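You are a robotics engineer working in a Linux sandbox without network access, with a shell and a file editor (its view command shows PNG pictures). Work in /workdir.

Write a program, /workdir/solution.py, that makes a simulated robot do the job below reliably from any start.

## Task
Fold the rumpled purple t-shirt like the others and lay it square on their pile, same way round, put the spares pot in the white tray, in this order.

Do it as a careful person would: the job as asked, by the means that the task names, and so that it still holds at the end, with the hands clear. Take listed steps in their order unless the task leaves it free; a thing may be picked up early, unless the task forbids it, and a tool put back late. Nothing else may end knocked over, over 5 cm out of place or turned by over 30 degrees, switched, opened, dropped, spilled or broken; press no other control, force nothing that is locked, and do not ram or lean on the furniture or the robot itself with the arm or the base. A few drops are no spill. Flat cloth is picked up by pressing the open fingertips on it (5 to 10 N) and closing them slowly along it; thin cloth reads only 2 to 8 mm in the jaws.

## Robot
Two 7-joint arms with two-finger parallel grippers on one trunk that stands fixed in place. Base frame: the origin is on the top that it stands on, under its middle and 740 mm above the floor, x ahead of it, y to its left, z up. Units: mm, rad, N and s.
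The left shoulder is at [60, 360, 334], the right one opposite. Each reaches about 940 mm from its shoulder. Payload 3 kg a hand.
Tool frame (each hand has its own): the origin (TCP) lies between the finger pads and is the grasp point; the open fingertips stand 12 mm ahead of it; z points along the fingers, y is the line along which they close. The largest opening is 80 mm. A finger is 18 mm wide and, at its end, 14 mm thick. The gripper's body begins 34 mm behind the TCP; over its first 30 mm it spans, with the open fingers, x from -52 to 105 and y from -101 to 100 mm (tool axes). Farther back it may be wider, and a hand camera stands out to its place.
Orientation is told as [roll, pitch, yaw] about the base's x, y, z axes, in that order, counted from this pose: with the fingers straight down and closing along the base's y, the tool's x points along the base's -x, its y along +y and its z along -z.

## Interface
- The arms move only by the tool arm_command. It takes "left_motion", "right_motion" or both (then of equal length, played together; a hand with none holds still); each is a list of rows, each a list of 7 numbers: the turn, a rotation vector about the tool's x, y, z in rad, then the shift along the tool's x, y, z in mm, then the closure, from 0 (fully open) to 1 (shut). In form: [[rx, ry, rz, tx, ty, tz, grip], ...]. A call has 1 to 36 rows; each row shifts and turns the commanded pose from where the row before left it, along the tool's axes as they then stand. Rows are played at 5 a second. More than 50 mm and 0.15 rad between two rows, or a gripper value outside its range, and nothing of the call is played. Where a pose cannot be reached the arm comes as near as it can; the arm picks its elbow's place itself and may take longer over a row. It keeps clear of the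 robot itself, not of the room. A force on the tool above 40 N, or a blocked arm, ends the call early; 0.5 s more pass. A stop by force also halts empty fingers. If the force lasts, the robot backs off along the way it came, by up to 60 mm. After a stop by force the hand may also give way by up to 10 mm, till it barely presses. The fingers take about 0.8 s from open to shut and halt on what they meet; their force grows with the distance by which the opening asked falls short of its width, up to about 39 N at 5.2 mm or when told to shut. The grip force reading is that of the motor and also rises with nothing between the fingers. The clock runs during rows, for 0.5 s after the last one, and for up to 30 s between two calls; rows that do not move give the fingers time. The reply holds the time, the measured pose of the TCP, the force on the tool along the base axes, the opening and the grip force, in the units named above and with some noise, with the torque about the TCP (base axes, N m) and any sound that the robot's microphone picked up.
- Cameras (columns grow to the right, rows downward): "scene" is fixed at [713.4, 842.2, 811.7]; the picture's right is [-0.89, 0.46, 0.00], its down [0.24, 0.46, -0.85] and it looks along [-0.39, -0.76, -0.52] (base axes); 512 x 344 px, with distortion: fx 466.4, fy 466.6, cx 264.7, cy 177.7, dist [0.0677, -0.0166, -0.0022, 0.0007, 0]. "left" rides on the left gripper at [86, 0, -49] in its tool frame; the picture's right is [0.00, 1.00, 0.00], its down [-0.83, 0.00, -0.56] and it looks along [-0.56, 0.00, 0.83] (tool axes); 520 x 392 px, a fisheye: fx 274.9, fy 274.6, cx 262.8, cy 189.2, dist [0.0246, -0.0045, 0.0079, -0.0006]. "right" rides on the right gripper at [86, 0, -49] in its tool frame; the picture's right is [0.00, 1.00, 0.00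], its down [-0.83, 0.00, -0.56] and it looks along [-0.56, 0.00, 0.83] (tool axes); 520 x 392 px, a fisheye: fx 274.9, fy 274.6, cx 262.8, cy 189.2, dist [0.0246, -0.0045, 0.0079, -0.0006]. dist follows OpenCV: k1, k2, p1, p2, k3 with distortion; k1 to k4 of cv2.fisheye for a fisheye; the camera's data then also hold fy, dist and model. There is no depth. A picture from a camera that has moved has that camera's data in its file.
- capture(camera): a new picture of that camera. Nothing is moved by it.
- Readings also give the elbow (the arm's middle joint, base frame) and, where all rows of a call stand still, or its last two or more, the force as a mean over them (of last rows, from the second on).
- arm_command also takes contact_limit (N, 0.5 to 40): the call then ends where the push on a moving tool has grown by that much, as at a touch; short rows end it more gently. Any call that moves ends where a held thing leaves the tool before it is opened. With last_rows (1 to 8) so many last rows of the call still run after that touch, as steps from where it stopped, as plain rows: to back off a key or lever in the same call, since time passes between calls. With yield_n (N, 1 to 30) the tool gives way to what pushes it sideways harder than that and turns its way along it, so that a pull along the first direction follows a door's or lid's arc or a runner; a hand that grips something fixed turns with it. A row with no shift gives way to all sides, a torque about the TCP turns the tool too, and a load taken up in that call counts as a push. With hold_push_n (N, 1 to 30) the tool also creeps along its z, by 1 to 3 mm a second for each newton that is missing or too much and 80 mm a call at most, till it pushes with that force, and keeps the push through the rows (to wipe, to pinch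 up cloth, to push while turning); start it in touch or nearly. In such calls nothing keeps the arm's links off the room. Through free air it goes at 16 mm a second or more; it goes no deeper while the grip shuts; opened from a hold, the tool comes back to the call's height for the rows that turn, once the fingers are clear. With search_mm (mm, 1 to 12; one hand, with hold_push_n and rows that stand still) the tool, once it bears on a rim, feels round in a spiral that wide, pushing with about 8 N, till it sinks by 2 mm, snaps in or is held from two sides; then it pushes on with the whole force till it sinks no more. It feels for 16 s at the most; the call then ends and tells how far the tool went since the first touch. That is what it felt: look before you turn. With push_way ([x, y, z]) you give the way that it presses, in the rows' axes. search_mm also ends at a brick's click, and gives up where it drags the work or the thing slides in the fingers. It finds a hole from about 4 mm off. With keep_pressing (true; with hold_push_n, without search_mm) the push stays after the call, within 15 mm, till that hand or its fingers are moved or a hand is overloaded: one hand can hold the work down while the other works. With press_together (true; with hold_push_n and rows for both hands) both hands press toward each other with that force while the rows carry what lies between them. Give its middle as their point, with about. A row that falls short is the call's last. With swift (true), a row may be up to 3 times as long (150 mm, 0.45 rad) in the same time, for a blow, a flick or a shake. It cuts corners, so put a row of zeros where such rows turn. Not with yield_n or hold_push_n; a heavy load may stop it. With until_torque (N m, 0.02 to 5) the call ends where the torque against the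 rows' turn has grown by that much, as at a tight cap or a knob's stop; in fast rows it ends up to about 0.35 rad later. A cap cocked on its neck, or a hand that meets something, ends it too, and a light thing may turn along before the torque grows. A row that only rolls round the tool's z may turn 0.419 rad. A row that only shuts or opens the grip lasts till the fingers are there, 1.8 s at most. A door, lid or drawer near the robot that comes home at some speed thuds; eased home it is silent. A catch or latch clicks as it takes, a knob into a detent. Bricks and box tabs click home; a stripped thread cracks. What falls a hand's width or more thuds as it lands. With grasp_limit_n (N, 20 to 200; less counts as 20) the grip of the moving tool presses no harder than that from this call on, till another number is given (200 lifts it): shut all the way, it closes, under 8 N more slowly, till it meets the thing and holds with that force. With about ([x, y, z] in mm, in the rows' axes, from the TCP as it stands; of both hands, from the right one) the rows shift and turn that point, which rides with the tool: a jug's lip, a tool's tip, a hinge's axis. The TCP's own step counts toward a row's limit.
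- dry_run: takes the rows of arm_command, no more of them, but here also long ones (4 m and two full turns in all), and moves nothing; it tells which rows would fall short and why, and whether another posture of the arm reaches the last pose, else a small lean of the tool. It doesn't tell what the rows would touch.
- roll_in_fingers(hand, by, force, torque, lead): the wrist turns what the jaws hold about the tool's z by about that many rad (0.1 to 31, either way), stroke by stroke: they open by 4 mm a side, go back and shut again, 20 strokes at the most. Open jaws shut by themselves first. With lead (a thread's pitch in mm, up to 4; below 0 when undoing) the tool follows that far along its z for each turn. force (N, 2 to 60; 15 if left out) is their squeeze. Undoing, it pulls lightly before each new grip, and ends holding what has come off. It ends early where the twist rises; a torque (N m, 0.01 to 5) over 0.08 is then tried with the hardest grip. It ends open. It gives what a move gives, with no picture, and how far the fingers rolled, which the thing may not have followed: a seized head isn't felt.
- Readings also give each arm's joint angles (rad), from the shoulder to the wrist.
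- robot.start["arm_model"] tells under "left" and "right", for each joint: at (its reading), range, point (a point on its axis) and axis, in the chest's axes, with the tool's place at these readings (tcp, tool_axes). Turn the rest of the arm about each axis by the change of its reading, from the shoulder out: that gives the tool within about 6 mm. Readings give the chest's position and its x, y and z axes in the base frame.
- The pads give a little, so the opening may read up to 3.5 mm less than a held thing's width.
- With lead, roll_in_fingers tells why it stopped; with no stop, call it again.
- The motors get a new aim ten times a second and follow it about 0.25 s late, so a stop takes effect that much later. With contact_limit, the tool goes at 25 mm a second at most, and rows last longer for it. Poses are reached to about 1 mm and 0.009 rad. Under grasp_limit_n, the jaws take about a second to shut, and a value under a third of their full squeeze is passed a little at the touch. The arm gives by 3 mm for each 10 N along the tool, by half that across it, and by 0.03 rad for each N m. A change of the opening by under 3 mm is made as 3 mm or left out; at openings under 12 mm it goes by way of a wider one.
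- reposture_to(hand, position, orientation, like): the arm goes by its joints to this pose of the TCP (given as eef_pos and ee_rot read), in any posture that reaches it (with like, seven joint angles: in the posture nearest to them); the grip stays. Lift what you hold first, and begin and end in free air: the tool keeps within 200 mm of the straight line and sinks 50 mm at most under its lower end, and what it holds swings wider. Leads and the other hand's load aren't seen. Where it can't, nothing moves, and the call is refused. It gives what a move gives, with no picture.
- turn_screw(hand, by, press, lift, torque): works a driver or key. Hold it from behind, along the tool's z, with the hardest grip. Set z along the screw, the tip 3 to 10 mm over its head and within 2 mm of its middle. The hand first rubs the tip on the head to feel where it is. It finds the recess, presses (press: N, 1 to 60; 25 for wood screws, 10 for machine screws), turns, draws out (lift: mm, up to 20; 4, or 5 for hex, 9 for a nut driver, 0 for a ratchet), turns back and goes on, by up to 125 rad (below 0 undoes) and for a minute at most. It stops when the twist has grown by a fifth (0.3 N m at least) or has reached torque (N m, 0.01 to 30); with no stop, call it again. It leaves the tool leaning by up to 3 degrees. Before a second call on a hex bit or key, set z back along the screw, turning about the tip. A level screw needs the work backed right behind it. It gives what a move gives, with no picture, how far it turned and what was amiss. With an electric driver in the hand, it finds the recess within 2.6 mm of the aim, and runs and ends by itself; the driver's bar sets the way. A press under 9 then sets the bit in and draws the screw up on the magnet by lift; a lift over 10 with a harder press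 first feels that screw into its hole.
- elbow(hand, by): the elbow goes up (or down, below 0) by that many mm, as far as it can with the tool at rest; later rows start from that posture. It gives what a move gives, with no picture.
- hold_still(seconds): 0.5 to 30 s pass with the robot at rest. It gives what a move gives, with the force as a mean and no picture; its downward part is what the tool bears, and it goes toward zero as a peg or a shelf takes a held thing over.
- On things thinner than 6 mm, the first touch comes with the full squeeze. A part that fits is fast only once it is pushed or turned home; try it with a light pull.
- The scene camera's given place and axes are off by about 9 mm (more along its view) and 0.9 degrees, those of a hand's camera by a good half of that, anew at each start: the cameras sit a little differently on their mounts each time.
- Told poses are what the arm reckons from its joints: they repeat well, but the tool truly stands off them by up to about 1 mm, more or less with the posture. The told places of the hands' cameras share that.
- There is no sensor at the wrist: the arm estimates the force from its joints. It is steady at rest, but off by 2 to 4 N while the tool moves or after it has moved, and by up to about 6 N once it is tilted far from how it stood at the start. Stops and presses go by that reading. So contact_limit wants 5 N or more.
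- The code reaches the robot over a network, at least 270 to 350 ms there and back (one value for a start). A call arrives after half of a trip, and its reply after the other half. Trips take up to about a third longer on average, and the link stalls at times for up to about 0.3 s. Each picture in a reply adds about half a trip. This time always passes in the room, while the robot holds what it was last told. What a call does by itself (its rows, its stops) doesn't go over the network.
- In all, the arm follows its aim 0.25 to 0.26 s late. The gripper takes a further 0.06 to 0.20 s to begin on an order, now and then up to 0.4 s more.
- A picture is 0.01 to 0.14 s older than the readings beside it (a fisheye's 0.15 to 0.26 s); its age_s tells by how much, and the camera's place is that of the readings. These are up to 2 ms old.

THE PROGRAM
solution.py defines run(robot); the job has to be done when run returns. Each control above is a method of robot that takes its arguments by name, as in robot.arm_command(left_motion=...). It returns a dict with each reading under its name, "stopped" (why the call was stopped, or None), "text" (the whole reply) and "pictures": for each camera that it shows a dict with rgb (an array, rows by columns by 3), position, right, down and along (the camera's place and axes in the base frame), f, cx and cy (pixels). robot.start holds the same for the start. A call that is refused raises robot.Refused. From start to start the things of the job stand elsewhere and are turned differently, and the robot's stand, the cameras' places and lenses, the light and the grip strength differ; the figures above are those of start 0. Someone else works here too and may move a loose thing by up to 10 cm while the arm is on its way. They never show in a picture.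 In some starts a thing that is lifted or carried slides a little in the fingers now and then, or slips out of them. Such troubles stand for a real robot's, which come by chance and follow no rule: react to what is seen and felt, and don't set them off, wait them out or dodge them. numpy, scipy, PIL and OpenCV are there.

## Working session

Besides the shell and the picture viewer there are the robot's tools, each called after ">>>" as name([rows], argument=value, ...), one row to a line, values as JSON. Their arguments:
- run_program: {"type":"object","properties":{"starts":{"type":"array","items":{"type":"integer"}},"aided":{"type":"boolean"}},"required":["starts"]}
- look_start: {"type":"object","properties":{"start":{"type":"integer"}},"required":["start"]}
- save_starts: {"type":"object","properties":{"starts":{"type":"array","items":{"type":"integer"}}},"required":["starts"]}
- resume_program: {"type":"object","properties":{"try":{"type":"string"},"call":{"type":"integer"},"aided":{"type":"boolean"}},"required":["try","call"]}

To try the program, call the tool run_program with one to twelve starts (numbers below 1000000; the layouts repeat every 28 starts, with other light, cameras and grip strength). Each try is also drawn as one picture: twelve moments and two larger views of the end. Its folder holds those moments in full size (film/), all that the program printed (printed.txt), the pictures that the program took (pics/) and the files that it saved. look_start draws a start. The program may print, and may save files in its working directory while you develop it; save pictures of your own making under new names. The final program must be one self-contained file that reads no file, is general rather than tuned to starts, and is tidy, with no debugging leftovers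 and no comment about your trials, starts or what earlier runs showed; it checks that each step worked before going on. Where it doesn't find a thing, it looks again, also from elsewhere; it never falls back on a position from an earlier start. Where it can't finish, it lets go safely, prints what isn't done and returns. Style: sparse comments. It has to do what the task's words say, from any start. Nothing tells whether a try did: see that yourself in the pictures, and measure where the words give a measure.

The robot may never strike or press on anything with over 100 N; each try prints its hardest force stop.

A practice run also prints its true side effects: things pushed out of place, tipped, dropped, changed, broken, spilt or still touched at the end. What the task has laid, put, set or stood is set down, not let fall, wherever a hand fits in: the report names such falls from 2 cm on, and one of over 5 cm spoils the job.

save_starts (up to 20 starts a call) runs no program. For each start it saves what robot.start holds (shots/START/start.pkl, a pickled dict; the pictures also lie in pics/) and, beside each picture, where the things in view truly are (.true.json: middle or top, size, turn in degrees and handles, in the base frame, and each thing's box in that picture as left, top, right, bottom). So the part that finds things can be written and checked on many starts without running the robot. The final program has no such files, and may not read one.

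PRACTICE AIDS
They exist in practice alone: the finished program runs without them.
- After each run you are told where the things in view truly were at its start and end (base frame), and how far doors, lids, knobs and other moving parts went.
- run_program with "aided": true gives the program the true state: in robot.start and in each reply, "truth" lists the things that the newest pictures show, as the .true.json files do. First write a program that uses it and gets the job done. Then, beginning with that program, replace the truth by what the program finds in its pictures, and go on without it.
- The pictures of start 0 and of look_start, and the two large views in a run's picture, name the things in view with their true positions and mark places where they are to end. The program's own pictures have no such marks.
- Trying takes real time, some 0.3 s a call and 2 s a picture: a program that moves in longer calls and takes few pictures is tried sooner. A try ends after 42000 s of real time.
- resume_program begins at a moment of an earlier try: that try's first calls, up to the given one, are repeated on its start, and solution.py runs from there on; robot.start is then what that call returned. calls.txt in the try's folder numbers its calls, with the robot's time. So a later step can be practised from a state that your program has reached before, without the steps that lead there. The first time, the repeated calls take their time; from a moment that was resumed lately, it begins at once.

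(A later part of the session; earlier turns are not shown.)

```bash
cd /workdir/dev; grep -n "def " main.py | head -120; sed -n '/def look_for/,$p' main.py
```

```text
39:def log(*a):  #D
58:def unit(v):
62:def heading(angle):
66:def bearing(v):
70:def farthest(points, direction):
74:def turn(axis, angle):
78:def tool(yaw=0.0, pitch=0.0, roll=0.0):
83:def pointing(fingers, camera_side=UP, spin=0.0):
89:def leaning(way, lean):
95:def overhead(camera, tilt=0.0):
100:def wrist_room(hand, p, Q):
107:def within_reach(hand, p, yaw, pitch, room=15):
119:def approaches(p, leans):
121:    def merit(azimuth, lean):
131:def joints_for(model, p, Q, guess):
133:    def error(q):
143:def rows_between(poses):
151:    def __init__(self, origin, along):
155:    def at(self, u, v, *z):
158:    def of(self, points):
164:def project(pic, points):
173:def rays(pic, pixels):
182:def on_plane(pic, pixels, level, axis=2):
187:def remounted(pic, mount):
194:def from_above(pic, image, z):
201:def tints(pic):
212:def purple(pic):
218:def pink(blue, red):
222:def brightness(pic):
226:def past_gripper(pic):
233:def contours(mask):
238:def closed(mask, gap):
242:def on_table(contour):
248:def find_shirt(pic, y_limit, z=4.0):
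255:def find_cuff(outline):
275:def find_print(pic, z):
288:def find_heart(pic):
293:def find_pile(pic, top=PILE_TOP):
308:def find_edge(pic):
322:def find_pot(pic):
334:def find_tray(pic, near=None):
347:    def halved(image):
350:    def mean_at(image, offsets):
374:def largest_cloth(pic):
381:def lowest_ray(pic):
395:def tip_ray(pic, near):
405:def find_corner(pic, frame, z):
415:def crossing(lines):
422:def calibrate(pics):
424:    def pixel(pic, place, z):
427:    def miss(pic, seen, point):
431:    def residuals(x, with_pot):
462:    def __init__(self, robot):
467:    def measured(self, hand, closure):
471:    def place(self, hand):
474:    def width(self, hand):
477:    def holds(self, hand):
480:    def look(self, hand):
485:    def path(self, ways, step):
502:    def go(self, *ways, step=45.0, **options):
535:    def row_to_resume(self, rows):
544:    def reaches(self, hand, places, Q):
548:    def settle(self, hand, p, Q, closure=None, swing=0.0):
569:    def pinch(self, spots, inward, z=12.3, slide=0.0):
574:            def level(height, rows):
591:    def release(self, away):
593:        def step(along, up, closure):
601:    def __init__(self, robot):
605:    def at(self, x, y, z):
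609:    def search(self, hand, find, spots, what):
617:    def shirt_outline(self, y, z, short=0):
621:    def survey(self):
653:    def measure_pile(self, near):
654:        def find(pic):
663:    def hang(self):
684:    def take_hem(self):
705:    def lay_diagonal(self):
725:    def take_sleeve(self):
739:    def spread(self):
743:        def both(xl, zl, xr, zr, pitch_l=30, pitch_r=20, yl=-83):
755:    def measure_shirt(self):
771:    def take_tip(self, tip):
793:    def fold_far_side(self):
811:        def arc(angle, aside, higher=0):
818:        def hem_at(share, z, pitch=0):
835:    def fold_in_half(self):
859:        def both(share, z, closure=None, outward=0):
877:    def measure_packet(self):
889:    def lay_on_pile(self):
905:        def pair(centre, along, pitch=0, lead=0, slope=0, lean=40, closure=None):
931:        def laying(share, height, pitch, slope, lean, closure=None):
941:    def check_pile(self):
944:        def find(pic):
956:    def fold_shirt(self):
958:        def perform(*steps):
978:    def look_for(self, find, what):
982:    def take_pot(self, pot):
1011:    def carry_pot(self, tray):
1026:    def set_pot_down(self, z, leeway=np.inf):
1039:    def stow_pot(self):
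1067:    def let_go(self):
1083:def run(robot):
    def look_for(self, find, what):
        spots = [(-111, -640, 420), (-171, -520, 480), (-171, -780, 480), (-91, -760, 380)]
        return self.search("right", find, [self.at(*spot) for spot in spots], what)

    def take_pot(self, pot):
        """Grips the pot, looking again on the way as it may be moved. Returns the height of the grip."""
        arms = self.arms
        for _ in range(4):
            grip = np.array([*pot, POT_GRIP])
            nearer = grip + 5 * unit((SHOULDER["right"] - grip) * [1, 1, 0])
            choices = approaches(grip, (38, 44))[:16] + approaches(grip, (50,))[:8]
            reachable = (Q for Q in choices if arms.reaches("right", [grip - 110 * Q[:, 2], grip, nearer], Q))
            Q = next(reachable, choices[16])
            arms.settle("right", grip - 110 * Q[:, 2] + 15 * UP, Q, 0.0)
            seen = find_pot(arms.look("right"))
            log("pot", pot, seen, bearing(-Q[:2, 2]), float(np.degrees(np.arccos(-Q[2, 2]))))  #D
            if seen is None:
                raise Missed("the pot is not where it was")
            moved, pot = norm(seen - pot), seen
            if moved < 15:
                break
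        arms.go({"right": ([*pot, POT_GRIP] - 55 * Q[:, 2],)})
        seen = find_pot(arms.look("right"))
        log("pot close", seen)  #D
        if seen is None or norm(seen - pot) > 12:
            raise Missed("the pot is not where it was")
        if arms.go({"right": ([*seen, POT_GRIP],), "rows": 4}, contact_limit=10):
            raise Missed("something is in the way of the pot")
        arms.go({"right": (None, None, SHUT)}, {"rows": 2}, grasp_limit_n=20)
        if not 28 < arms.width("right") < 42:
            raise Missed("the pot was missed")
        return arms.place("right")[2]

    def carry_pot(self, tray):
        """Takes the pot low over the table, round the right arm's base, to above the tray."""
        start, Q0, _ = self.arms.aim["right"]
        goal = tray.at(0, 0, start[2] + 36)
        base, Q1 = SHOULDER["right"], approaches(goal, (38,))[0]
        (r0, a0), (r1, a1) = ((norm((p - base)[:2]), bearing(p - base)) for p in (start, goal))
        twist, ways = Rot.from_matrix(Q0.T @ Q1).as_rotvec(), []
        for t in np.linspace(0, 1, 9):
            radius = max(r0 + t * (r1 - r0), min(235, r0 + 400 * t, r1 + 400 * (1 - t)))
            place = base[:2] + radius * heading(a0 + t * (a1 - a0))
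            z = np.interp(norm(place - tray.origin), (180, 230), (goal[2], start[2] + 14))
            ways.append({"right": ([*place, z], Q0 @ Rot.from_rotvec(t * twist).as_matrix())})
        self.arms.go(*ways, step=25)
        return ways

    def set_pot_down(self, z, leeway=np.inf):
        """Lowers the pot till it stands and lets go, unless it meets something more than the leeway above z."""
        arms = self.arms
        p, Q, _ = arms.aim["right"]
        if arms.go({"right": ([*p[:2], z - 2],), "rows": 6}, contact_limit=6) and arms.place("right")[2] > z + leeway:
            arms.go({"right": (p,)})
            return False
        log("placed at", arms.reply["right_eef_pos"])  #D
        arms.go({"right": (None, None, AJAR)}, {"rows": 2})
        arms.go({"right": (arms.place("right") - 15 * Q[:, 2] + 25 * UP,), "rows": 3},
                {"right": (p - 90 * Q[:, 2] + 60 * UP,)})
        return True

    def stow_pot(self):
        arms, wary = self.arms, True
        for tries_left in range(5, -1, -1):
            tray, pot = self.look_for(find_tray, "the tray"), self.look_for(find_pot, "the pot")
            arms.settle("right", *overhead(tray.at(0, 0, 330)))
            tray = find_tray(arms.look("right")) or tray
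            u, v = tray.of(pot)
            log("STEP pot", pot, tray.origin, u, v)  #D
            if abs(u) < 52 and abs(v) < 37:
                return
            if not tries_left:
                raise Setback("the pot could not be carried over")
            height = POT_GRIP
            try:
                height = self.take_pot(pot)
                ways = self.carry_pot(tray)
                if wary and not find_tray(arms.look("right"), tray) or not self.set_pot_down(height + 4, 10):
                    wary = False
                    arms.go(*ways[::-1], step=25)
                    self.set_pot_down(height)
            except Setback as setback:
                log("SETBACK", setback)  #D
                p, Q, _ = arms.aim["right"]
                if arms.holds("right") and arms.width("right") > 28:
                    self.set_pot_down(height)
                else:
                    arms.go({"right": (None, None, 0.0)}, {"right": (p - 110 * Q[:, 2] + 30 * UP,)})

    def let_go(self):
        """Lowers what is held, opens the fingers and takes the hands up and apart."""
        arms = self.arms
        high = {hand: arms.place(hand) for hand in HANDS if arms.holds(hand) and arms.place(hand)[2] > 120}
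        with suppress(Setback):
            arms.go({hand: ([min(x, self.edge - 120), y, 120],) for hand, (x, y, _) in high.items()}, contact_limit=12)
        for hand in sorted(HANDS, key=lambda hand: -arms.place(hand)[0]):
            p, Q, _ = arms.aim[hand]
            clear = np.array([self.edge + 135, p[1] + 30, p[2]]) if p[2] < 0 else p - 25 * Q[:, 2]
            with suppress(Setback):
                arms.go({hand: (p + 10 * UP, None, AJAR)}, {hand: (clear + 10 * UP,)},
                        {hand: ([*clear[:2], max(clear[2] + 10, 90)],)})
            with suppress(Setback):
                arms.settle(hand, *overhead(self.at(-90, 40 if hand == "left" else -640, 450)))


def run(robot):
    job = Job(robot)
    try:
        job.survey()
    except Setback as setback:
        print(f"Not done: neither the shirt nor the pot, because {setback}.")
        return
    for task, name in ((job.fold_shirt, "folding the shirt on to the pile"), (job.stow_pot, "stowing the pot")):
        try:
            task()
            log("RESULT done", name)  #D
        except Setback as setback:
            log("RESULT FAILED", name, setback)  #D
            print(f"Not done: {name}, because {setback}.")
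            job.let_go()
```

```bash
cd /workdir/dev; sed -n '1,660p' main.py
```

```text
"""Folds the rumpled t-shirt, lays it on the pile, then puts the spares pot in the white tray.

The shirt is hung from a sleeve, spread face down by one side, folded in three lengthwise and in
half across, and turned over on to the pile. Lengths are in mm, angles in degrees.
"""
import re
from contextlib import suppress
from itertools import combinations

import cv2
import numpy as np
from numpy.linalg import norm
from scipy.ndimage import gaussian_filter1d
from scipy.optimize import least_squares
from scipy.spatial.transform import Rotation as Rot
from scipy.stats import skew

HANDS = ("left", "right")
SHOULDER = {"left": np.array([60.0, 360.0, 334.0]), "right": np.array([60.0, -360.0, 334.0])}
FINGERS_DOWN = np.diag([-1.0, 1.0, -1.0])
CAMERA_PLACE, CAMERA_TILT = np.array([86.0, 0.0, -49.0]), 34.0
HAND_SPHERES = np.array([[0, -75, -60, 27], [0, -35, -60, 27], [0, 35, -60, 27], [0, 75, -60, 27],
                         [0, -45, -8, 14], [0, 45, -8, 14], [-36, 0, -55, 18], [88, 0, -50, 20],
                         [0, 0, -130, 46], [0, 0, -210, 52]], float)
GRID_X, GRID_Y = np.arange(-60.0, 640.0), np.arange(-860.0, 740.0)
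UP = np.array([0.0, 0.0, 1.0])
AJAR, SHUT = 0.4, 1.0

SHIRT_LENGTH, SHIRT_HALF_WIDTH = 411.0, 140.0
SLEEVE_TIP = (-80.0, 240.0)  # from the neck, along and across the shirt
FOLDED_LENGTH, FOLDED_WIDTH, PILE_TOP = 227.0, 187.0, 41.0
STRIP_WIDTH = 165.0  # narrower than the pile, as the side folds open a little while the packet hangs
TAPER = 12.0  # by which the strip is narrower at the hem, so that this stays hidden under the chest
SLIP = 14.0  # by which the packet's collar half grows when the fingers gather its fold
INSET = (22.0, 30.0)  # of the left and the right hand from the packet's sides
POT_MIDDLE, POT_GRIP = 17.0, 25.0


def log(*a):  #D
    with open("log.txt", "a") as f:  #D
        print(*[np.round(x, 2).tolist() if isinstance(x, (np.ndarray, float)) else x for x in a], file=f)  #D
#D
#D
class Setback(Exception):
    """A step did not work."""


class Blocked(Setback):
    """A move fell short."""


class Missed(Setback):
    """A grasp came up empty and disturbed nothing, so the step can be repeated."""


# ---------------------------------------------------------------- geometry

def unit(v):
    return np.asarray(v, float) / norm(v)


def heading(angle):
    return np.array([np.cos(np.radians(angle)), np.sin(np.radians(angle))])


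def bearing(v):
    return np.degrees(np.arctan2(v[1], v[0]))


def farthest(points, direction):
    return points[np.argmax(points @ direction)]


def turn(axis, angle):
    return Rot.from_rotvec(np.radians(angle) * np.asarray(axis, float)).as_matrix()


def tool(yaw=0.0, pitch=0.0, roll=0.0):
    """Turned about the vertical, then with the wrist leant to +x (pitch) and to -y (roll)."""
    return Rot.from_euler("zyx", [yaw, pitch, roll], degrees=True).as_matrix() @ FINGERS_DOWN


def pointing(fingers, camera_side=UP, spin=0.0):
    z = unit(fingers)
    x = unit(camera_side - z * (z @ camera_side))
    return np.stack([x, np.cross(z, x), z], 1) @ turn(UP, spin)


def leaning(way, lean):
    """Fingers down, with the camera and the wrist's lean toward a level direction."""
    way = np.array([*way, 0.0])
    return turn(np.cross(UP, way), lean) @ pointing(-UP, way)


def overhead(camera, tilt=0.0):
    Q = tool(0, CAMERA_TILT + tilt)
    return np.asarray(camera, float) - Q @ CAMERA_PLACE, Q, AJAR


def wrist_room(hand, p, Q):
    """How much farther the wrist is from the shoulder than in the fully bent arm."""
    joint = p - 210 * Q[:, 2] - SHOULDER[hand]
    to_elbow = 320 * UP + 0.3 * joint * [1, 1, 0] - joint
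    return norm(joint + 88 * unit(to_elbow - Q[:, 2] * (to_elbow @ Q[:, 2]))) - 212


def within_reach(hand, p, yaw, pitch, room=15):
    """The pose, moved and leant as far as needed for the arm to be neither too bent nor too straight."""
    aside = p[1] - SHOULDER[hand][1]
    p = np.array([max(p[0], SHOULDER[hand][0] + np.sqrt(max(0.0, 188 ** 2 - aside ** 2))), p[1], p[2]])
    while wrist_room(hand, p, tool(yaw, pitch)) < room and pitch < 45:
        pitch += 1
    while wrist_room(hand, p, tool(yaw, pitch)) > 470 and pitch > 0:
        pitch -= 1
    p[2] = max(p[2], pitch - 2)
    return p, tool(yaw, pitch)


def approaches(p, leans):
    """The right hand's leaning postures at p, those clearest of the post and of its own base first."""
    def merit(azimuth, lean):
        Q = turn(UP, azimuth) @ tool(0, lean)
        centres, radii = p + HAND_SPHERES[:, :3] @ Q.T, HAND_SPHERES[:, 3]
        post = norm(centres[:, :2], axis=1) - radii - np.where(centres[:, 2] < 130, 62, 22)
        base = norm((centres - SHOULDER["right"])[:, :2], axis=1) - radii - np.where(centres[:, 2] < 45, 90, 70)
        return min(post.min(), base.min(), wrist_room("right", p, Q), 50) - 0.1 * abs(azimuth) - 3 * lean, Q
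    rated = [merit(azimuth, lean) for azimuth in range(-90, 91, 10) for lean in leans]
    return [Q for _, Q in sorted(rated, key=lambda pair: -pair[0])]


def joints_for(model, p, Q, guess):
    """Joint angles near a guess, above all in the third joint, for a pose in the chest's frame."""
    def error(q):
        place, rotation = np.array(model["tcp"], float), np.array(model["tool_axes"], float).T
        for point, axis, angle in reversed(list(zip(model["point"], model["axis"], q - model["at"]))):
            R = Rot.from_rotvec(angle * unit(axis)).as_matrix()
            place, rotation = point + R @ (place - point), R @ rotation
        return np.r_[place - p, 300 * Rot.from_matrix(rotation @ Q.T).as_rotvec(), (q - guess) * [3, 1, 9, 1, 1, 1, 1]]
    low, high = (np.array(model["range"]) + [0.05, -0.05]).T
    return least_squares(error, np.clip(guess, low + 0.01, high - 0.01), bounds=(low, high), max_nfev=30).x


def rows_between(poses):
    return [[float(x) for x in (*Rot.from_matrix(R.T @ Q).as_rotvec(), *(R.T @ (q - p)), closure)]
            for (p, R, _), (q, Q, closure) in zip(poses, poses[1:])]


class Frame:
    """Coordinates on the table: u along a direction, v to the right of it."""

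    def __init__(self, origin, along):
        self.origin, self.U = np.asarray(origin, float), unit(along)
        self.V = np.array([self.U[1], -self.U[0]])

    def at(self, u, v, *z):
        return np.array([*(self.origin + u * self.U + v * self.V), *z])

    def of(self, points):
        return (points - self.origin) @ self.U, (points - self.origin) @ self.V


# ---------------------------------------------------------------- cameras

def project(pic, points):
    d = np.asarray(points, float) - pic["position"]
    x, y, z = d @ pic["right"], d @ pic["down"], d @ pic["along"]
    r = np.hypot(x, y) + 1e-9
    t = np.arctan2(r, z)
    scale = t * np.polyval([*pic["dist"][::-1], 1], t * t) / r
    return np.stack([x * scale * pic["f"] + pic["cx"], y * scale * pic["fy"] + pic["cy"]], -1)


def rays(pic, pixels):
    a, b = (pixels[..., 0] - pic["cx"]) / pic["f"], (pixels[..., 1] - pic["cy"]) / pic["fy"]
    t = r = np.hypot(a, b) + 1e-9
    for _ in range(8):
        t = r / np.polyval([*pic["dist"][::-1], 1], t * t)
    local = np.stack([a / r * np.sin(t), b / r * np.sin(t), np.cos(t)], -1)
    return local @ np.array([pic["right"], pic["down"], pic["along"]])


def on_plane(pic, pixels, level, axis=2):
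    d = rays(pic, pixels)
    return pic["position"] + d * ((level - pic["position"][axis]) / d[..., axis])[..., None]


def remounted(pic, mount):
    """The picture with its camera shifted and turned on its mount."""
    axes = np.array([pic["right"], pic["down"], pic["along"]], float)
    right, down, along = Rot.from_rotvec(mount[3:6]).as_matrix() @ axes
    return {**pic, "position": pic["position"] + mount[:3] @ axes, "right": right, "down": down, "along": along}


def from_above(pic, image, z):
    """An image laid on to the table grid at height z."""
    X, Y = np.meshgrid(GRID_X, GRID_Y, indexing="ij")
    pixels = project(pic, np.stack([X, Y, np.full_like(X, z)], -1)).astype(np.float32)
    return cv2.remap(np.asarray(image, np.float32), pixels[..., 0], pixels[..., 1], cv2.INTER_LINEAR)


def tints(pic):
    """Blue and red against green (log ratios), with the light's colour taken out."""
    image = cv2.GaussianBlur(np.asarray(pic["rgb"], np.float32), (0, 0), 0.7) + 4
    r, g, b = np.moveaxis(np.log(image), 2, 0)
    blue, red = b - g, r - g
    pale = (image.mean(2) > 80) & (image.max(2) < 250) & (np.abs(blue) < 0.25) & (np.abs(red) < 0.3)
    if pale.sum() > 500:
        return blue - np.median(blue[pale]), red - np.median(red[pale])
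    return blue, red


def purple(pic):
    """Above zero where there is purple cloth, in warm light or in cool shade."""
    blue, red = tints(pic)
    return np.minimum(blue - 0.18, 0.65 * blue + red - 0.26)


def pink(blue, red):
    return (red > 0.25) & (red > blue + 0.12) & (blue > 0.03)


def brightness(pic):
    return np.log(np.asarray(pic["rgb"], np.float32).mean(2) + 8)


def past_gripper(pic):
    """Where the picture shows the room rather than the hand's own fingers."""
    clear = np.ones(pic["rgb"].shape[:2])
    clear[275:, :205] = clear[275:, 315:] = clear[345:] = 0
    return clear


def contours(mask):
    found = cv2.findContours(mask.astype(np.uint8), cv2.RETR_EXTERNAL, cv2.CHAIN_APPROX_NONE)[0]
    return sorted(found, key=cv2.contourArea, reverse=True)


def closed(mask, gap):
    return cv2.morphologyEx(mask.astype(np.uint8), cv2.MORPH_CLOSE, np.ones((gap, gap)))


def on_table(contour):
    return contour[:, 0, ::-1] + np.array([GRID_X[0], GRID_Y[0]])


# ---------------------------------------------------------------- finding things

def find_shirt(pic, y_limit, z=4.0):
    """The loose shirt's outline, counter-clockwise."""
    found = contours((from_above(pic, purple(pic), z) > 0) & (GRID_Y < y_limit))
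    if found and cv2.contourArea(found[0]) > 8000:
        return on_table(found[0])


def find_cuff(outline):
    """A short straight edge between two square corners: each corner with its inward direction."""
    if outline is None:
        return None
    ring = gaussian_filter1d(np.tile(outline, (3, 1)), 2, axis=0)
    walked = np.r_[0, np.cumsum(norm(np.diff(ring, axis=0), axis=1))]
    ring = np.stack([np.interp(np.arange(walked[-1]), walked, ring[:, k]) for k in (0, 1)], 1)
    best, cuff = 2.7, None
    for i in range(len(ring) // 3, 2 * len(ring) // 3):
        for j in range(i + 78, i + 100, 3):
            edge = Frame(ring[i + 7], ring[j - 7] - ring[i + 7])
            ends, sides = ring[[i - 3, j + 3]], [unit(ring[i - 17] - ring[i - 3]), unit(ring[j + 17] - ring[j + 3])]
            cost = np.abs(edge.of(ring[i + 7:j - 7])[1]).mean() + 3 * sum(norm(s + edge.V) for s in sides)
            if cost < best:
                best = cost
                cuff = [(p + s * edge.of(p)[1], unit(s + k * edge.U)) for p, s, k in zip(ends, sides, (1, -1))]
    log("   cuff", best)  #D
    return cuff


def find_print(pic, z):
    """The points of the heart that is printed on a shirt's front."""
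    blue, red = tints(pic)
    less_blue = cv2.morphologyEx(from_above(pic, blue - red, z), cv2.MORPH_BLACKHAT, np.ones((61, 61)))
    cloth = from_above(pic, purple(pic), z) > 0.1
    inside = cv2.drawContours(np.zeros(cloth.shape, np.uint8), contours(closed(cloth, 15)), -1, 1, -1)
    rest = cv2.erode(inside, np.ones((9, 9))) * ((less_blue > 0.12) | ~cloth)
    _, labels, stats, _ = cv2.connectedComponentsWithStats(closed(rest, 11))
    for label, (_, _, width, height, area) in enumerate(stats):
        if label and 5000 < area < 11000 and max(width, height) < 140:
            return np.argwhere(labels == label) + [GRID_X[0], GRID_Y[0]]


def find_heart(pic):
    heart = find_print(pic, PILE_TOP)
    return None if heart is None else heart.mean(0)


def find_pile(pic, top=PILE_TOP):
    """The pile's frame (u runs from the collars to the heart's tip), its length and its width."""
    heart = find_print(pic, top)
    if heart is None:
        return None
    for contour in contours(from_above(pic, purple(pic), top - 8) > 0):
        outline = on_table(cv2.convexHull(contour)).astype(np.float32)
        if cv2.pointPolygonTest(outline, tuple(heart.mean(0)), False) > 0:
            a, b, c, _ = cv2.boxPoints(cv2.minAreaRect(outline))
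            across, along = sorted((b - a, c - b), key=lambda side: abs(skew(heart @ side)))
            if 190 < norm(along) < 270 and 150 < norm(across) < 230:
                log("   skew", float(skew(heart @ along)), float(skew(heart @ across)))  #D
                return Frame((a + c) / 2, along * np.sign(skew(heart @ along))), norm(along), norm(across)


def find_edge(pic):
    """Points where the table's top gives way to the dark floor, unless its front face shows in between."""
    clear = cv2.erode(from_above(pic, past_gripper(pic), 0), np.ones((21, 21))) > 0.99
    level = cv2.GaussianBlur(from_above(pic, brightness(pic), 0), (0, 0), 1.5)
    drop = (level[:-6] - level[6:]) * (clear[:-6] & clear[6:]) * (GRID_X[3:-3, None] > 380)
    columns = np.flatnonzero((np.abs(GRID_Y - pic["position"][1]) < 350) & (GRID_Y % 10 == 0))
    rows = drop[:, columns].argmax(0)
    points = np.stack([GRID_X[rows + 3], GRID_Y[columns], 0 * rows], 1)[drop[rows, columns] > 0.35]
    if len(points) >= 10:
        points = points[np.abs(points[:, 0] - np.median(points[:, 0])) < 10]
    if len(points) >= 10 and pic["position"][0] < points[0, 0] + 10:
        return points


def find_pot(pic):
    blue, red = tints(pic)
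    on_shirt = cv2.blur(((purple(pic) > 0) & (blue > red)).astype(np.float32), (31, 31)) > 0.08
    for contour in contours(closed(pink(blue, red) & ~on_shirt, 5)):
        m = cv2.moments(cv2.convexHull(contour))
        if m["m00"] > 20:
            place = on_plane(pic, np.array([m["m10"], m["m01"]]) / m["m00"], POT_MIDDLE)
            sight = place - pic["position"]
            if 28 < np.sqrt(m["m00"]) * norm(sight) / pic["f"] < 52 and sight @ pic["along"] > 0:
                return place[:2]


def find_tray(pic, near=None):
    """The tray's frame: four straight rims of the right size round a plain, pale floor.

    Near a known frame, two rims will do.
    """
    blue, red = tints(pic)
    pale = (np.abs(blue) < 0.2) & (np.abs(red) < 0.2)
    pale = cv2.erode(from_above(pic, pale * past_gripper(pic), 20), np.ones((9, 9))) > 0.9
    by_pot = cv2.dilate(from_above(pic, pink(blue, red), 20), np.ones((25, 25))) > 0.5
    level = cv2.GaussianBlur(from_above(pic, brightness(pic), 20), (0, 0), 1.3)
    slope = np.stack(np.gradient(level), -1) * pale[..., None]
    X, Y = np.meshgrid(GRID_X[::2], GRID_Y[::2], indexing="ij")

    def halved(image):
        return np.pad(cv2.resize(image.astype(np.float32), X.shape[::-1], interpolation=cv2.INTER_AREA), 45)

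    def mean_at(image, offsets):
        corners = np.round(np.array(offsets) / 2).astype(int) + 45
        return sum(image[i:i + X.shape[0], j:j + X.shape[1]] for i, j in corners) / len(offsets)

    busy = halved((np.minimum(norm(slope, axis=2) / 0.02, 1) + ~pale) * ~by_pot)
< truncated lines 355-396 >
...The line of sight to the lower left corner of the sleeve that hangs over the table's edge."""
    outline = on_plane(pic, largest_cloth(pic)[:, 0].astype(float), near[0], 0)
    outline = outline[norm(outline - near, axis=1) < 90]
    if not len(outline):
        raise Setback("the sleeve does not hang over the table's edge")
    out = outline @ [0, 0.6, -0.8]
    return pic["position"], unit(outline[out > out.max() - 1].mean(0) - pic["position"])


def find_corner(pic, frame, z):
    """How far to the left the hanging packet's collar half reaches at its lower end."""
    outline = np.concatenate(contours(purple(pic) > 0)[:4] or [np.zeros((1, 1, 2))])[:, 0].astype(float)
    outline = on_plane(pic, outline[rays(pic, outline)[:, 2] < -0.5], z)[:, :2]
    u, v = frame.of(outline)
    outline = outline[(np.abs(u) < 80) & (v < -30) & (v > -150)]
    if len(outline) > 20:
        return -frame.of(farthest(outline, -frame.V - 0.6 * frame.U))[1]


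def crossing(lines):
    """The point nearest to some lines, and its greatest distance from them."""
    across = [np.eye(3) - np.outer(d, d) for _, d in lines]
    point = np.linalg.solve(sum(across), sum(A @ o for A, (o, _) in zip(across, lines)))
    return point, max(norm(A @ (point - o)) for A, (o, _) in zip(across, lines))


def calibrate(pics):
    """The camera's true seat on its mount: that under which its pictures agree about the landmarks."""
    def pixel(pic, place, z):
        return None if place is None else project(pic, [*place, z])

    def miss(pic, seen, point):
        d, w = rays(pic, seen), point - pic["position"]
        return (w - d * (d @ w)) / (1 + norm(w) / 400)

    def residuals(x, with_pot):
        r = [x[:3] / 4, x[3:6] / 0.007, [(x[10] - PILE_TOP) / 4]]
        for pic, (pot, heart, edge) in zip(pics, marks):
            pic = remounted(pic, x)
            if pot is not None and with_pot:
                r.append(miss(pic, pot, np.array([*x[6:8], POT_MIDDLE])))
            if heart is not None:
                r.append(miss(pic, heart, x[8:11]))
            if edge is not None:
                r.append((on_plane(pic, edge, 0)[:, 0] - x[11]) / np.sqrt(len(edge) / 2))
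        return np.concatenate(r)

    marks = []
    for pic in pics:
        edge = find_edge(pic)
        marks.append((pixel(pic, find_pot(pic), POT_MIDDLE), pixel(pic, find_heart(pic), PILE_TOP),
                      None if edge is None else project(pic, edge)))
    for with_pot in (True, False):
        x = np.array([0.0] * 6 + [*pics[0]["position"][:2]] * 2 + [PILE_TOP, pics[0]["position"][0]])
        for loss in ("linear", "soft_l1"):
            x = least_squares(residuals, x, loss=loss, f_scale=1.5, x_scale=[5] * 3 + [0.01] * 3 + [50] * 6,
                              args=(with_pot,)).x
        log("   calibrate", x[:3], np.degrees(x[3:6]), x[6:], float(np.abs(residuals(x, with_pot)).max()), ["".join("-+"[m is not None] for m in k) for k in marks])  #D
        if np.abs(residuals(x, with_pot)).max() < 5:
            return x[:6]
    return np.zeros(6)


# ---------------------------------------------------------------- moving

class Arms:
    def __init__(self, robot):
        self.robot, self.reply = robot, robot.start
        self.aim = {hand: self.measured(hand, 0.0) for hand in HANDS}
        self.mount = {hand: np.zeros(6) for hand in HANDS}

    def measured(self, hand, closure):
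        rotation = Rot.from_euler("xyz", self.reply[hand + "_ee_rot"]).as_matrix() @ FINGERS_DOWN
        return np.array(self.reply[hand + "_eef_pos"], float), rotation, closure

    def place(self, hand):
        return self.aim[hand][0]

    def width(self, hand):
        return self.reply[hand + "_width"]

    def holds(self, hand):
        return self.aim[hand][2] == SHUT and self.width(hand) > 1.2

    def look(self, hand):
        reply = self.robot.capture(camera=hand)
        log("   look", hand, [(t.get("own_corners"), t.get("neck"), t.get("corners"), t.get("top_z")) for t in reply.get("truth") or [] if t["name"] == "purple t-shirt"])  #D
        return remounted(reply["pictures"][hand], self.mount[hand])

    def path(self, ways, step):
        at = {hand: self.aim[hand] for hand in HANDS if any(hand in way for way in ways)}
        path = []
        for way in ways:
            legs, rows = {}, way.get("rows", 1)
            for hand, (p, R, g) in at.items():
                goal = (*way.get(hand, ()), None, None, None)
                q, Q, c = (old if new is None else new for old, new in zip((p, R, g), goal))
                twist = Rot.from_matrix(R.T @ Q).as_rotvec()
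                legs[hand] = p, q - p, R, twist, c, g - c
                rows = max(rows, int(np.ceil(max(norm(q - p) / step, norm(twist) / 0.13))))
            for t in np.linspace(0, 1, rows + 1)[1:]:
                at = {hand: (p + t * shift, R @ Rot.from_rotvec(t * twist).as_matrix(), c + (1 - t) * back)
                      for hand, (p, shift, R, twist, c, back) in legs.items()}
                path.append(at)
        return path

    def go(self, *ways, step=45.0, **options):
        """Moves through ways, each {hand: (place, rotation, closure), "rows": least number of rows}.

        Parts that are None or left out stay. Returns whether a contact_limit ended the move.
        """
        path, resumes_left = self.path(ways, step) if any(ways) else [], 3
        while path:
            part, path, motions = path[:36], path[36:], {}
            held = [hand for hand in part[0] if self.holds(hand) and all(at[hand][2] == SHUT for at in part)]
            for hand in part[0]:
                motions[hand + "_motion"] = rows_between([self.aim[hand]] + [at[hand] for at in part])
            self.reply = self.robot.arm_command(**motions, **options)
            ended = self.reply["stopped"] or ("out of reach" in self.reply["text"] and "out of reach")
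            for hand, goal in part[-1].items():
                actual = self.measured(hand, goal[2])
                log(f"  {hand[0]} n={len(part)} t={self.reply['clock']}", actual[0], "off", actual[0] - goal[0], "w", self.width(hand), "F", self.reply[hand + "_force"], "q", np.round(self.reply[hand + "_joint angles"], 1))  #D
                drifted = abs(goal[0][2]) > 30 and norm(actual[0] - goal[0]) > 2.5
                self.aim[hand] = actual if ended or drifted else goal
            if ended:  #D
                log("   TEXT", ended, [l for l in self.reply["text"].split("\n") if "joints allow" not in l and not l.startswith(("left_", "right_", "chest", "clock"))])  #D
            if not all(self.holds(hand) for hand in held):
                raise Setback("what was held slipped from the fingers")
            if self.reply["stopped"] and "contact_limit" in options:
                return True
            row = self.row_to_resume(len(part))
            if row and resumes_left:
                resumes_left -= 1
                self.aim.update({hand: self.measured(hand, goal[2]) for hand, goal in part[row - 1].items()})
                path = self.path([part[row - 1]], 15) + part[row:] + path
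            elif self.reply["stopped"] or any(norm(self.place(hand) - at[0]) > 25 for hand, at in part[-1].items()):
                raise Blocked(f"a move ended early ({ended})")
        return False

    def row_to_resume(self, rows):
        """Where to go on after a passing jolt on the table top, or after the arms just failed to clear each other."""
        jolt = re.search(r"row (\d+) \((\w+) hand\): the force on the tool passed", self.reply["stopped"] or "")
        if jolt and 0 < self.place(jolt[2])[2] < 32 and norm(self.reply[jolt[2] + "_force"]) < 15:
            return int(jolt[1])
        near = re.search(r"row (\d+): the arm would meet the other arm; short by ([\d.]+) mm", self.reply["text"])
        if near and int(near[1]) < rows and float(near[2]) < 15 and not self.reply["stopped"]:
            return int(near[1]) + 1

    def reaches(self, hand, places, Q):
        rows = rows_between([self.aim[hand]] + [(p, Q, self.aim[hand][2]) for p in places])
        return "every row is in reach" in self.robot.dry_run(**{hand + "_motion": rows})["text"]

    def settle(self, hand, p, Q, closure=None, swing=0.0):
        """Goes by the joints to a pose, with the wrist unwound and the elbow up or swung outward."""
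        side, p = 1 if hand == "left" else -1, np.asarray(p, float)
        base = -side * np.arctan2(*(p - 210 * Q[:, 2] - SHOULDER[hand])[1::-1])
        roll = side * np.arctan2(-Q[0, 1], Q[1, 1])
        guess = [base - swing, swing / 2, swing, 2.1, -swing / 2, 1.3, base + roll - 2 * np.pi * (roll > 1.8)]
        like = joints_for(self.robot.start["arm_model"][hand], p - self.robot.start["chest position"], Q, guess)
        try:
            self.reply = self.robot.reposture_to(
                hand=hand, position=[float(x) for x in p], like=[float(x) for x in like],
                orientation=[float(x) for x in Rot.from_matrix(Q @ FINGERS_DOWN).as_euler("xyz")])
        except self.robot.Refused as refusal:
            raise Setback(f"a pose is out of reach ({refusal})") from None
        log(f"  {hand[0]} settle t={self.reply['clock']}", self.reply[hand + "_eef_pos"], "q", np.round(self.reply[hand + "_joint angles"], 1), "dev", float(np.abs(like - self.reply[hand + "_joint angles"]).max()), self.reply["stopped"])  #D
        if self.reply["stopped"]:
            self.aim[hand] = self.measured(hand, self.aim[hand][2])
            raise Setback(f"a move ended early ({self.reply['stopped']})")
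        self.aim[hand] = p, Q, self.aim[hand][2]
        if closure is not None and closure != self.aim[hand][2]:
            self.go({hand: (None, None, closure)})

    def pinch(self, spots, inward, z=12.3, slide=0.0):
        """Presses the open fingertips on the cloth and closes them; an empty hand tries again farther in."""
        ajar = {hand: self.aim[hand][2] for hand in spots}
        empty = list(spots)
        for deeper in (0, 7, 14):
            def level(height, rows):
                return {"rows": rows, **{hand: ([*(spots[hand] + deeper * inward), height],) for hand in empty}}
            try:
                self.go(level(42, 1), level(21, 2), level(z, 3),
                        {"rows": 6 if slide else 3,
                         **{hand: ([*(spots[hand] + (deeper + slide) * inward), z], None, SHUT) for hand in empty}})
            except Blocked:
                pass
            empty = [hand for hand in spots if not 2 < self.width(hand) < 16]
            if not empty:
                return
            log("   EMPTY", empty)  #D
            self.go({hand: (self.place(hand) + 10 * UP, None, ajar[hand]) for hand in empty}, level(50, 2))
        self.go({hand: (None, None, ajar[hand]) for hand in spots},
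                {hand: ([*spot, 130],) for hand, spot in spots.items()})
        raise Missed("the fingers caught no cloth")

    def release(self, away):
        """Opens the fingers and slips them off the cloth, each hand along its level direction."""
        def step(along, up, closure):
            return {hand: (self.place(hand) + [*(along * way), up], None, closure) for hand, way in away.items()}
        self.go(step(0, 2, 0.85), step(10, 9, 0.78), step(20, 22, 0.65), step(24, 38, 0.5))


# ---------------------------------------------------------------- the job

class Job:
    def __init__(self, robot):
        self.arms = Arms(robot)
        self.pile = self.heart = self.edge = self.side = self.end = self.axis = self.collar = None

    def at(self, x, y, z):
        """A place given from the table's front edge and from the pile's end of the free stretch."""
        return np.array([self.edge + x, self.end + y, z], float)

    def search(self, hand, find, spots, what):
        for spot in spots:
            self.arms.settle(hand, *overhead(spot))
            found = find(self.arms.look(hand))
            if found is not None:
                return found
        raise Setback(f"{what} was not found")

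    def shirt_outline(self, y, z, short=0):
        spots = [self.at(-111, y, 430), self.at(-90, y - 60, 470), self.at(-140, y + 40, 470)]
        return self.search("left", lambda pic: find_shirt(pic, self.side - short, z), spots, "the shirt")

    def survey(self):
        """Calibrates the hands' cameras and measures the pile, the table's edge and the free stretch."""
        arms = self.arms
        arms.go({hand: ([max(arms.place(hand)[0], 400), arms.place(hand)[1], 350], None, AJAR) for hand in HANDS},
                {"left": overhead([370, 200, 470], 6), "right": overhead([370, -300, 480], 6)})
        pics = {hand: [arms.look(hand)] for hand in HANDS}
        heart = find_heart(pics["left"][0])
        if heart is None:
            heart = self.search("left", find_heart, [[350, y, 450] for y in (450, 250, 50)], "the pile")
        y = heart[1]
        for left, right in ((([480, y - 150, 300], tool(-165, 5)), ([480, y - 765, 300], tool(165, 5))),
                            (([440, y - 20, 300], tool(-80, 25, 10)), ([440, y - 785, 300], tool(80, 25, -5))),
                            (overhead([heart[0] + 50, y, 400]), overhead([360, y - 740, 420]))):
            with suppress(Blocked):
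                arms.go({"left": left, "right": right})
            for hand in HANDS:
                pics[hand].append(arms.look(hand))
        for hand in HANDS:
            arms.mount[hand] = calibrate(pics[hand])
            pics[hand] = [remounted(pic, arms.mount[hand]) for pic in pics[hand]]
        edges = [edge for edge in map(find_edge, pics["left"] + pics["right"]) if edge is not None]
        if not edges:
            edges = [self.search("left", find_edge, [[380, y - k, 400] for k in (100, 300)], "the table's edge")]
        self.edge = np.median(np.concatenate(edges)[:, 0])
        self.measure_pile(heart)
        self.side = self.pile.origin[1] - 97
        tray, pot = find_tray(pics["right"][-1]), find_pot(pics["right"][-1])
        things = [tray.at(u, v)[1] for u in (-62, 62) for v in (-47, 47)] if tray else []
        things += [pot[1] + 19] if pot is not None and pot[0] > 150 else []
        self.end = self.side - np.clip(self.side - 460 - max(things, default=self.side), 5, 15)
        log("survey edge", self.edge, "pile", self.pile.origin, self.pile.U, "side", self.side, "end", self.end, "pot", pot, "mount", {h: m.tolist() for h, m in arms.mount.items()})  #D

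    def measure_pile(self, near):
        def find(pic):
            heart, pile = find_heart(pic), find_pile(pic)
            log("   pile", heart, pile and (pile[0].origin.round(1), round(pile[1]), round(pile[2])))  #D
            if heart is not None and self.pile and norm(heart - self.heart) < 6:
                return self.pile, self.heart
            return pile and (pile[0], heart)
        spots = [[near[0] + x, near[1] + y, z] for x, y, z in ((50, 0, 400), (80, -40, 470), (20, 40, 470))]
```

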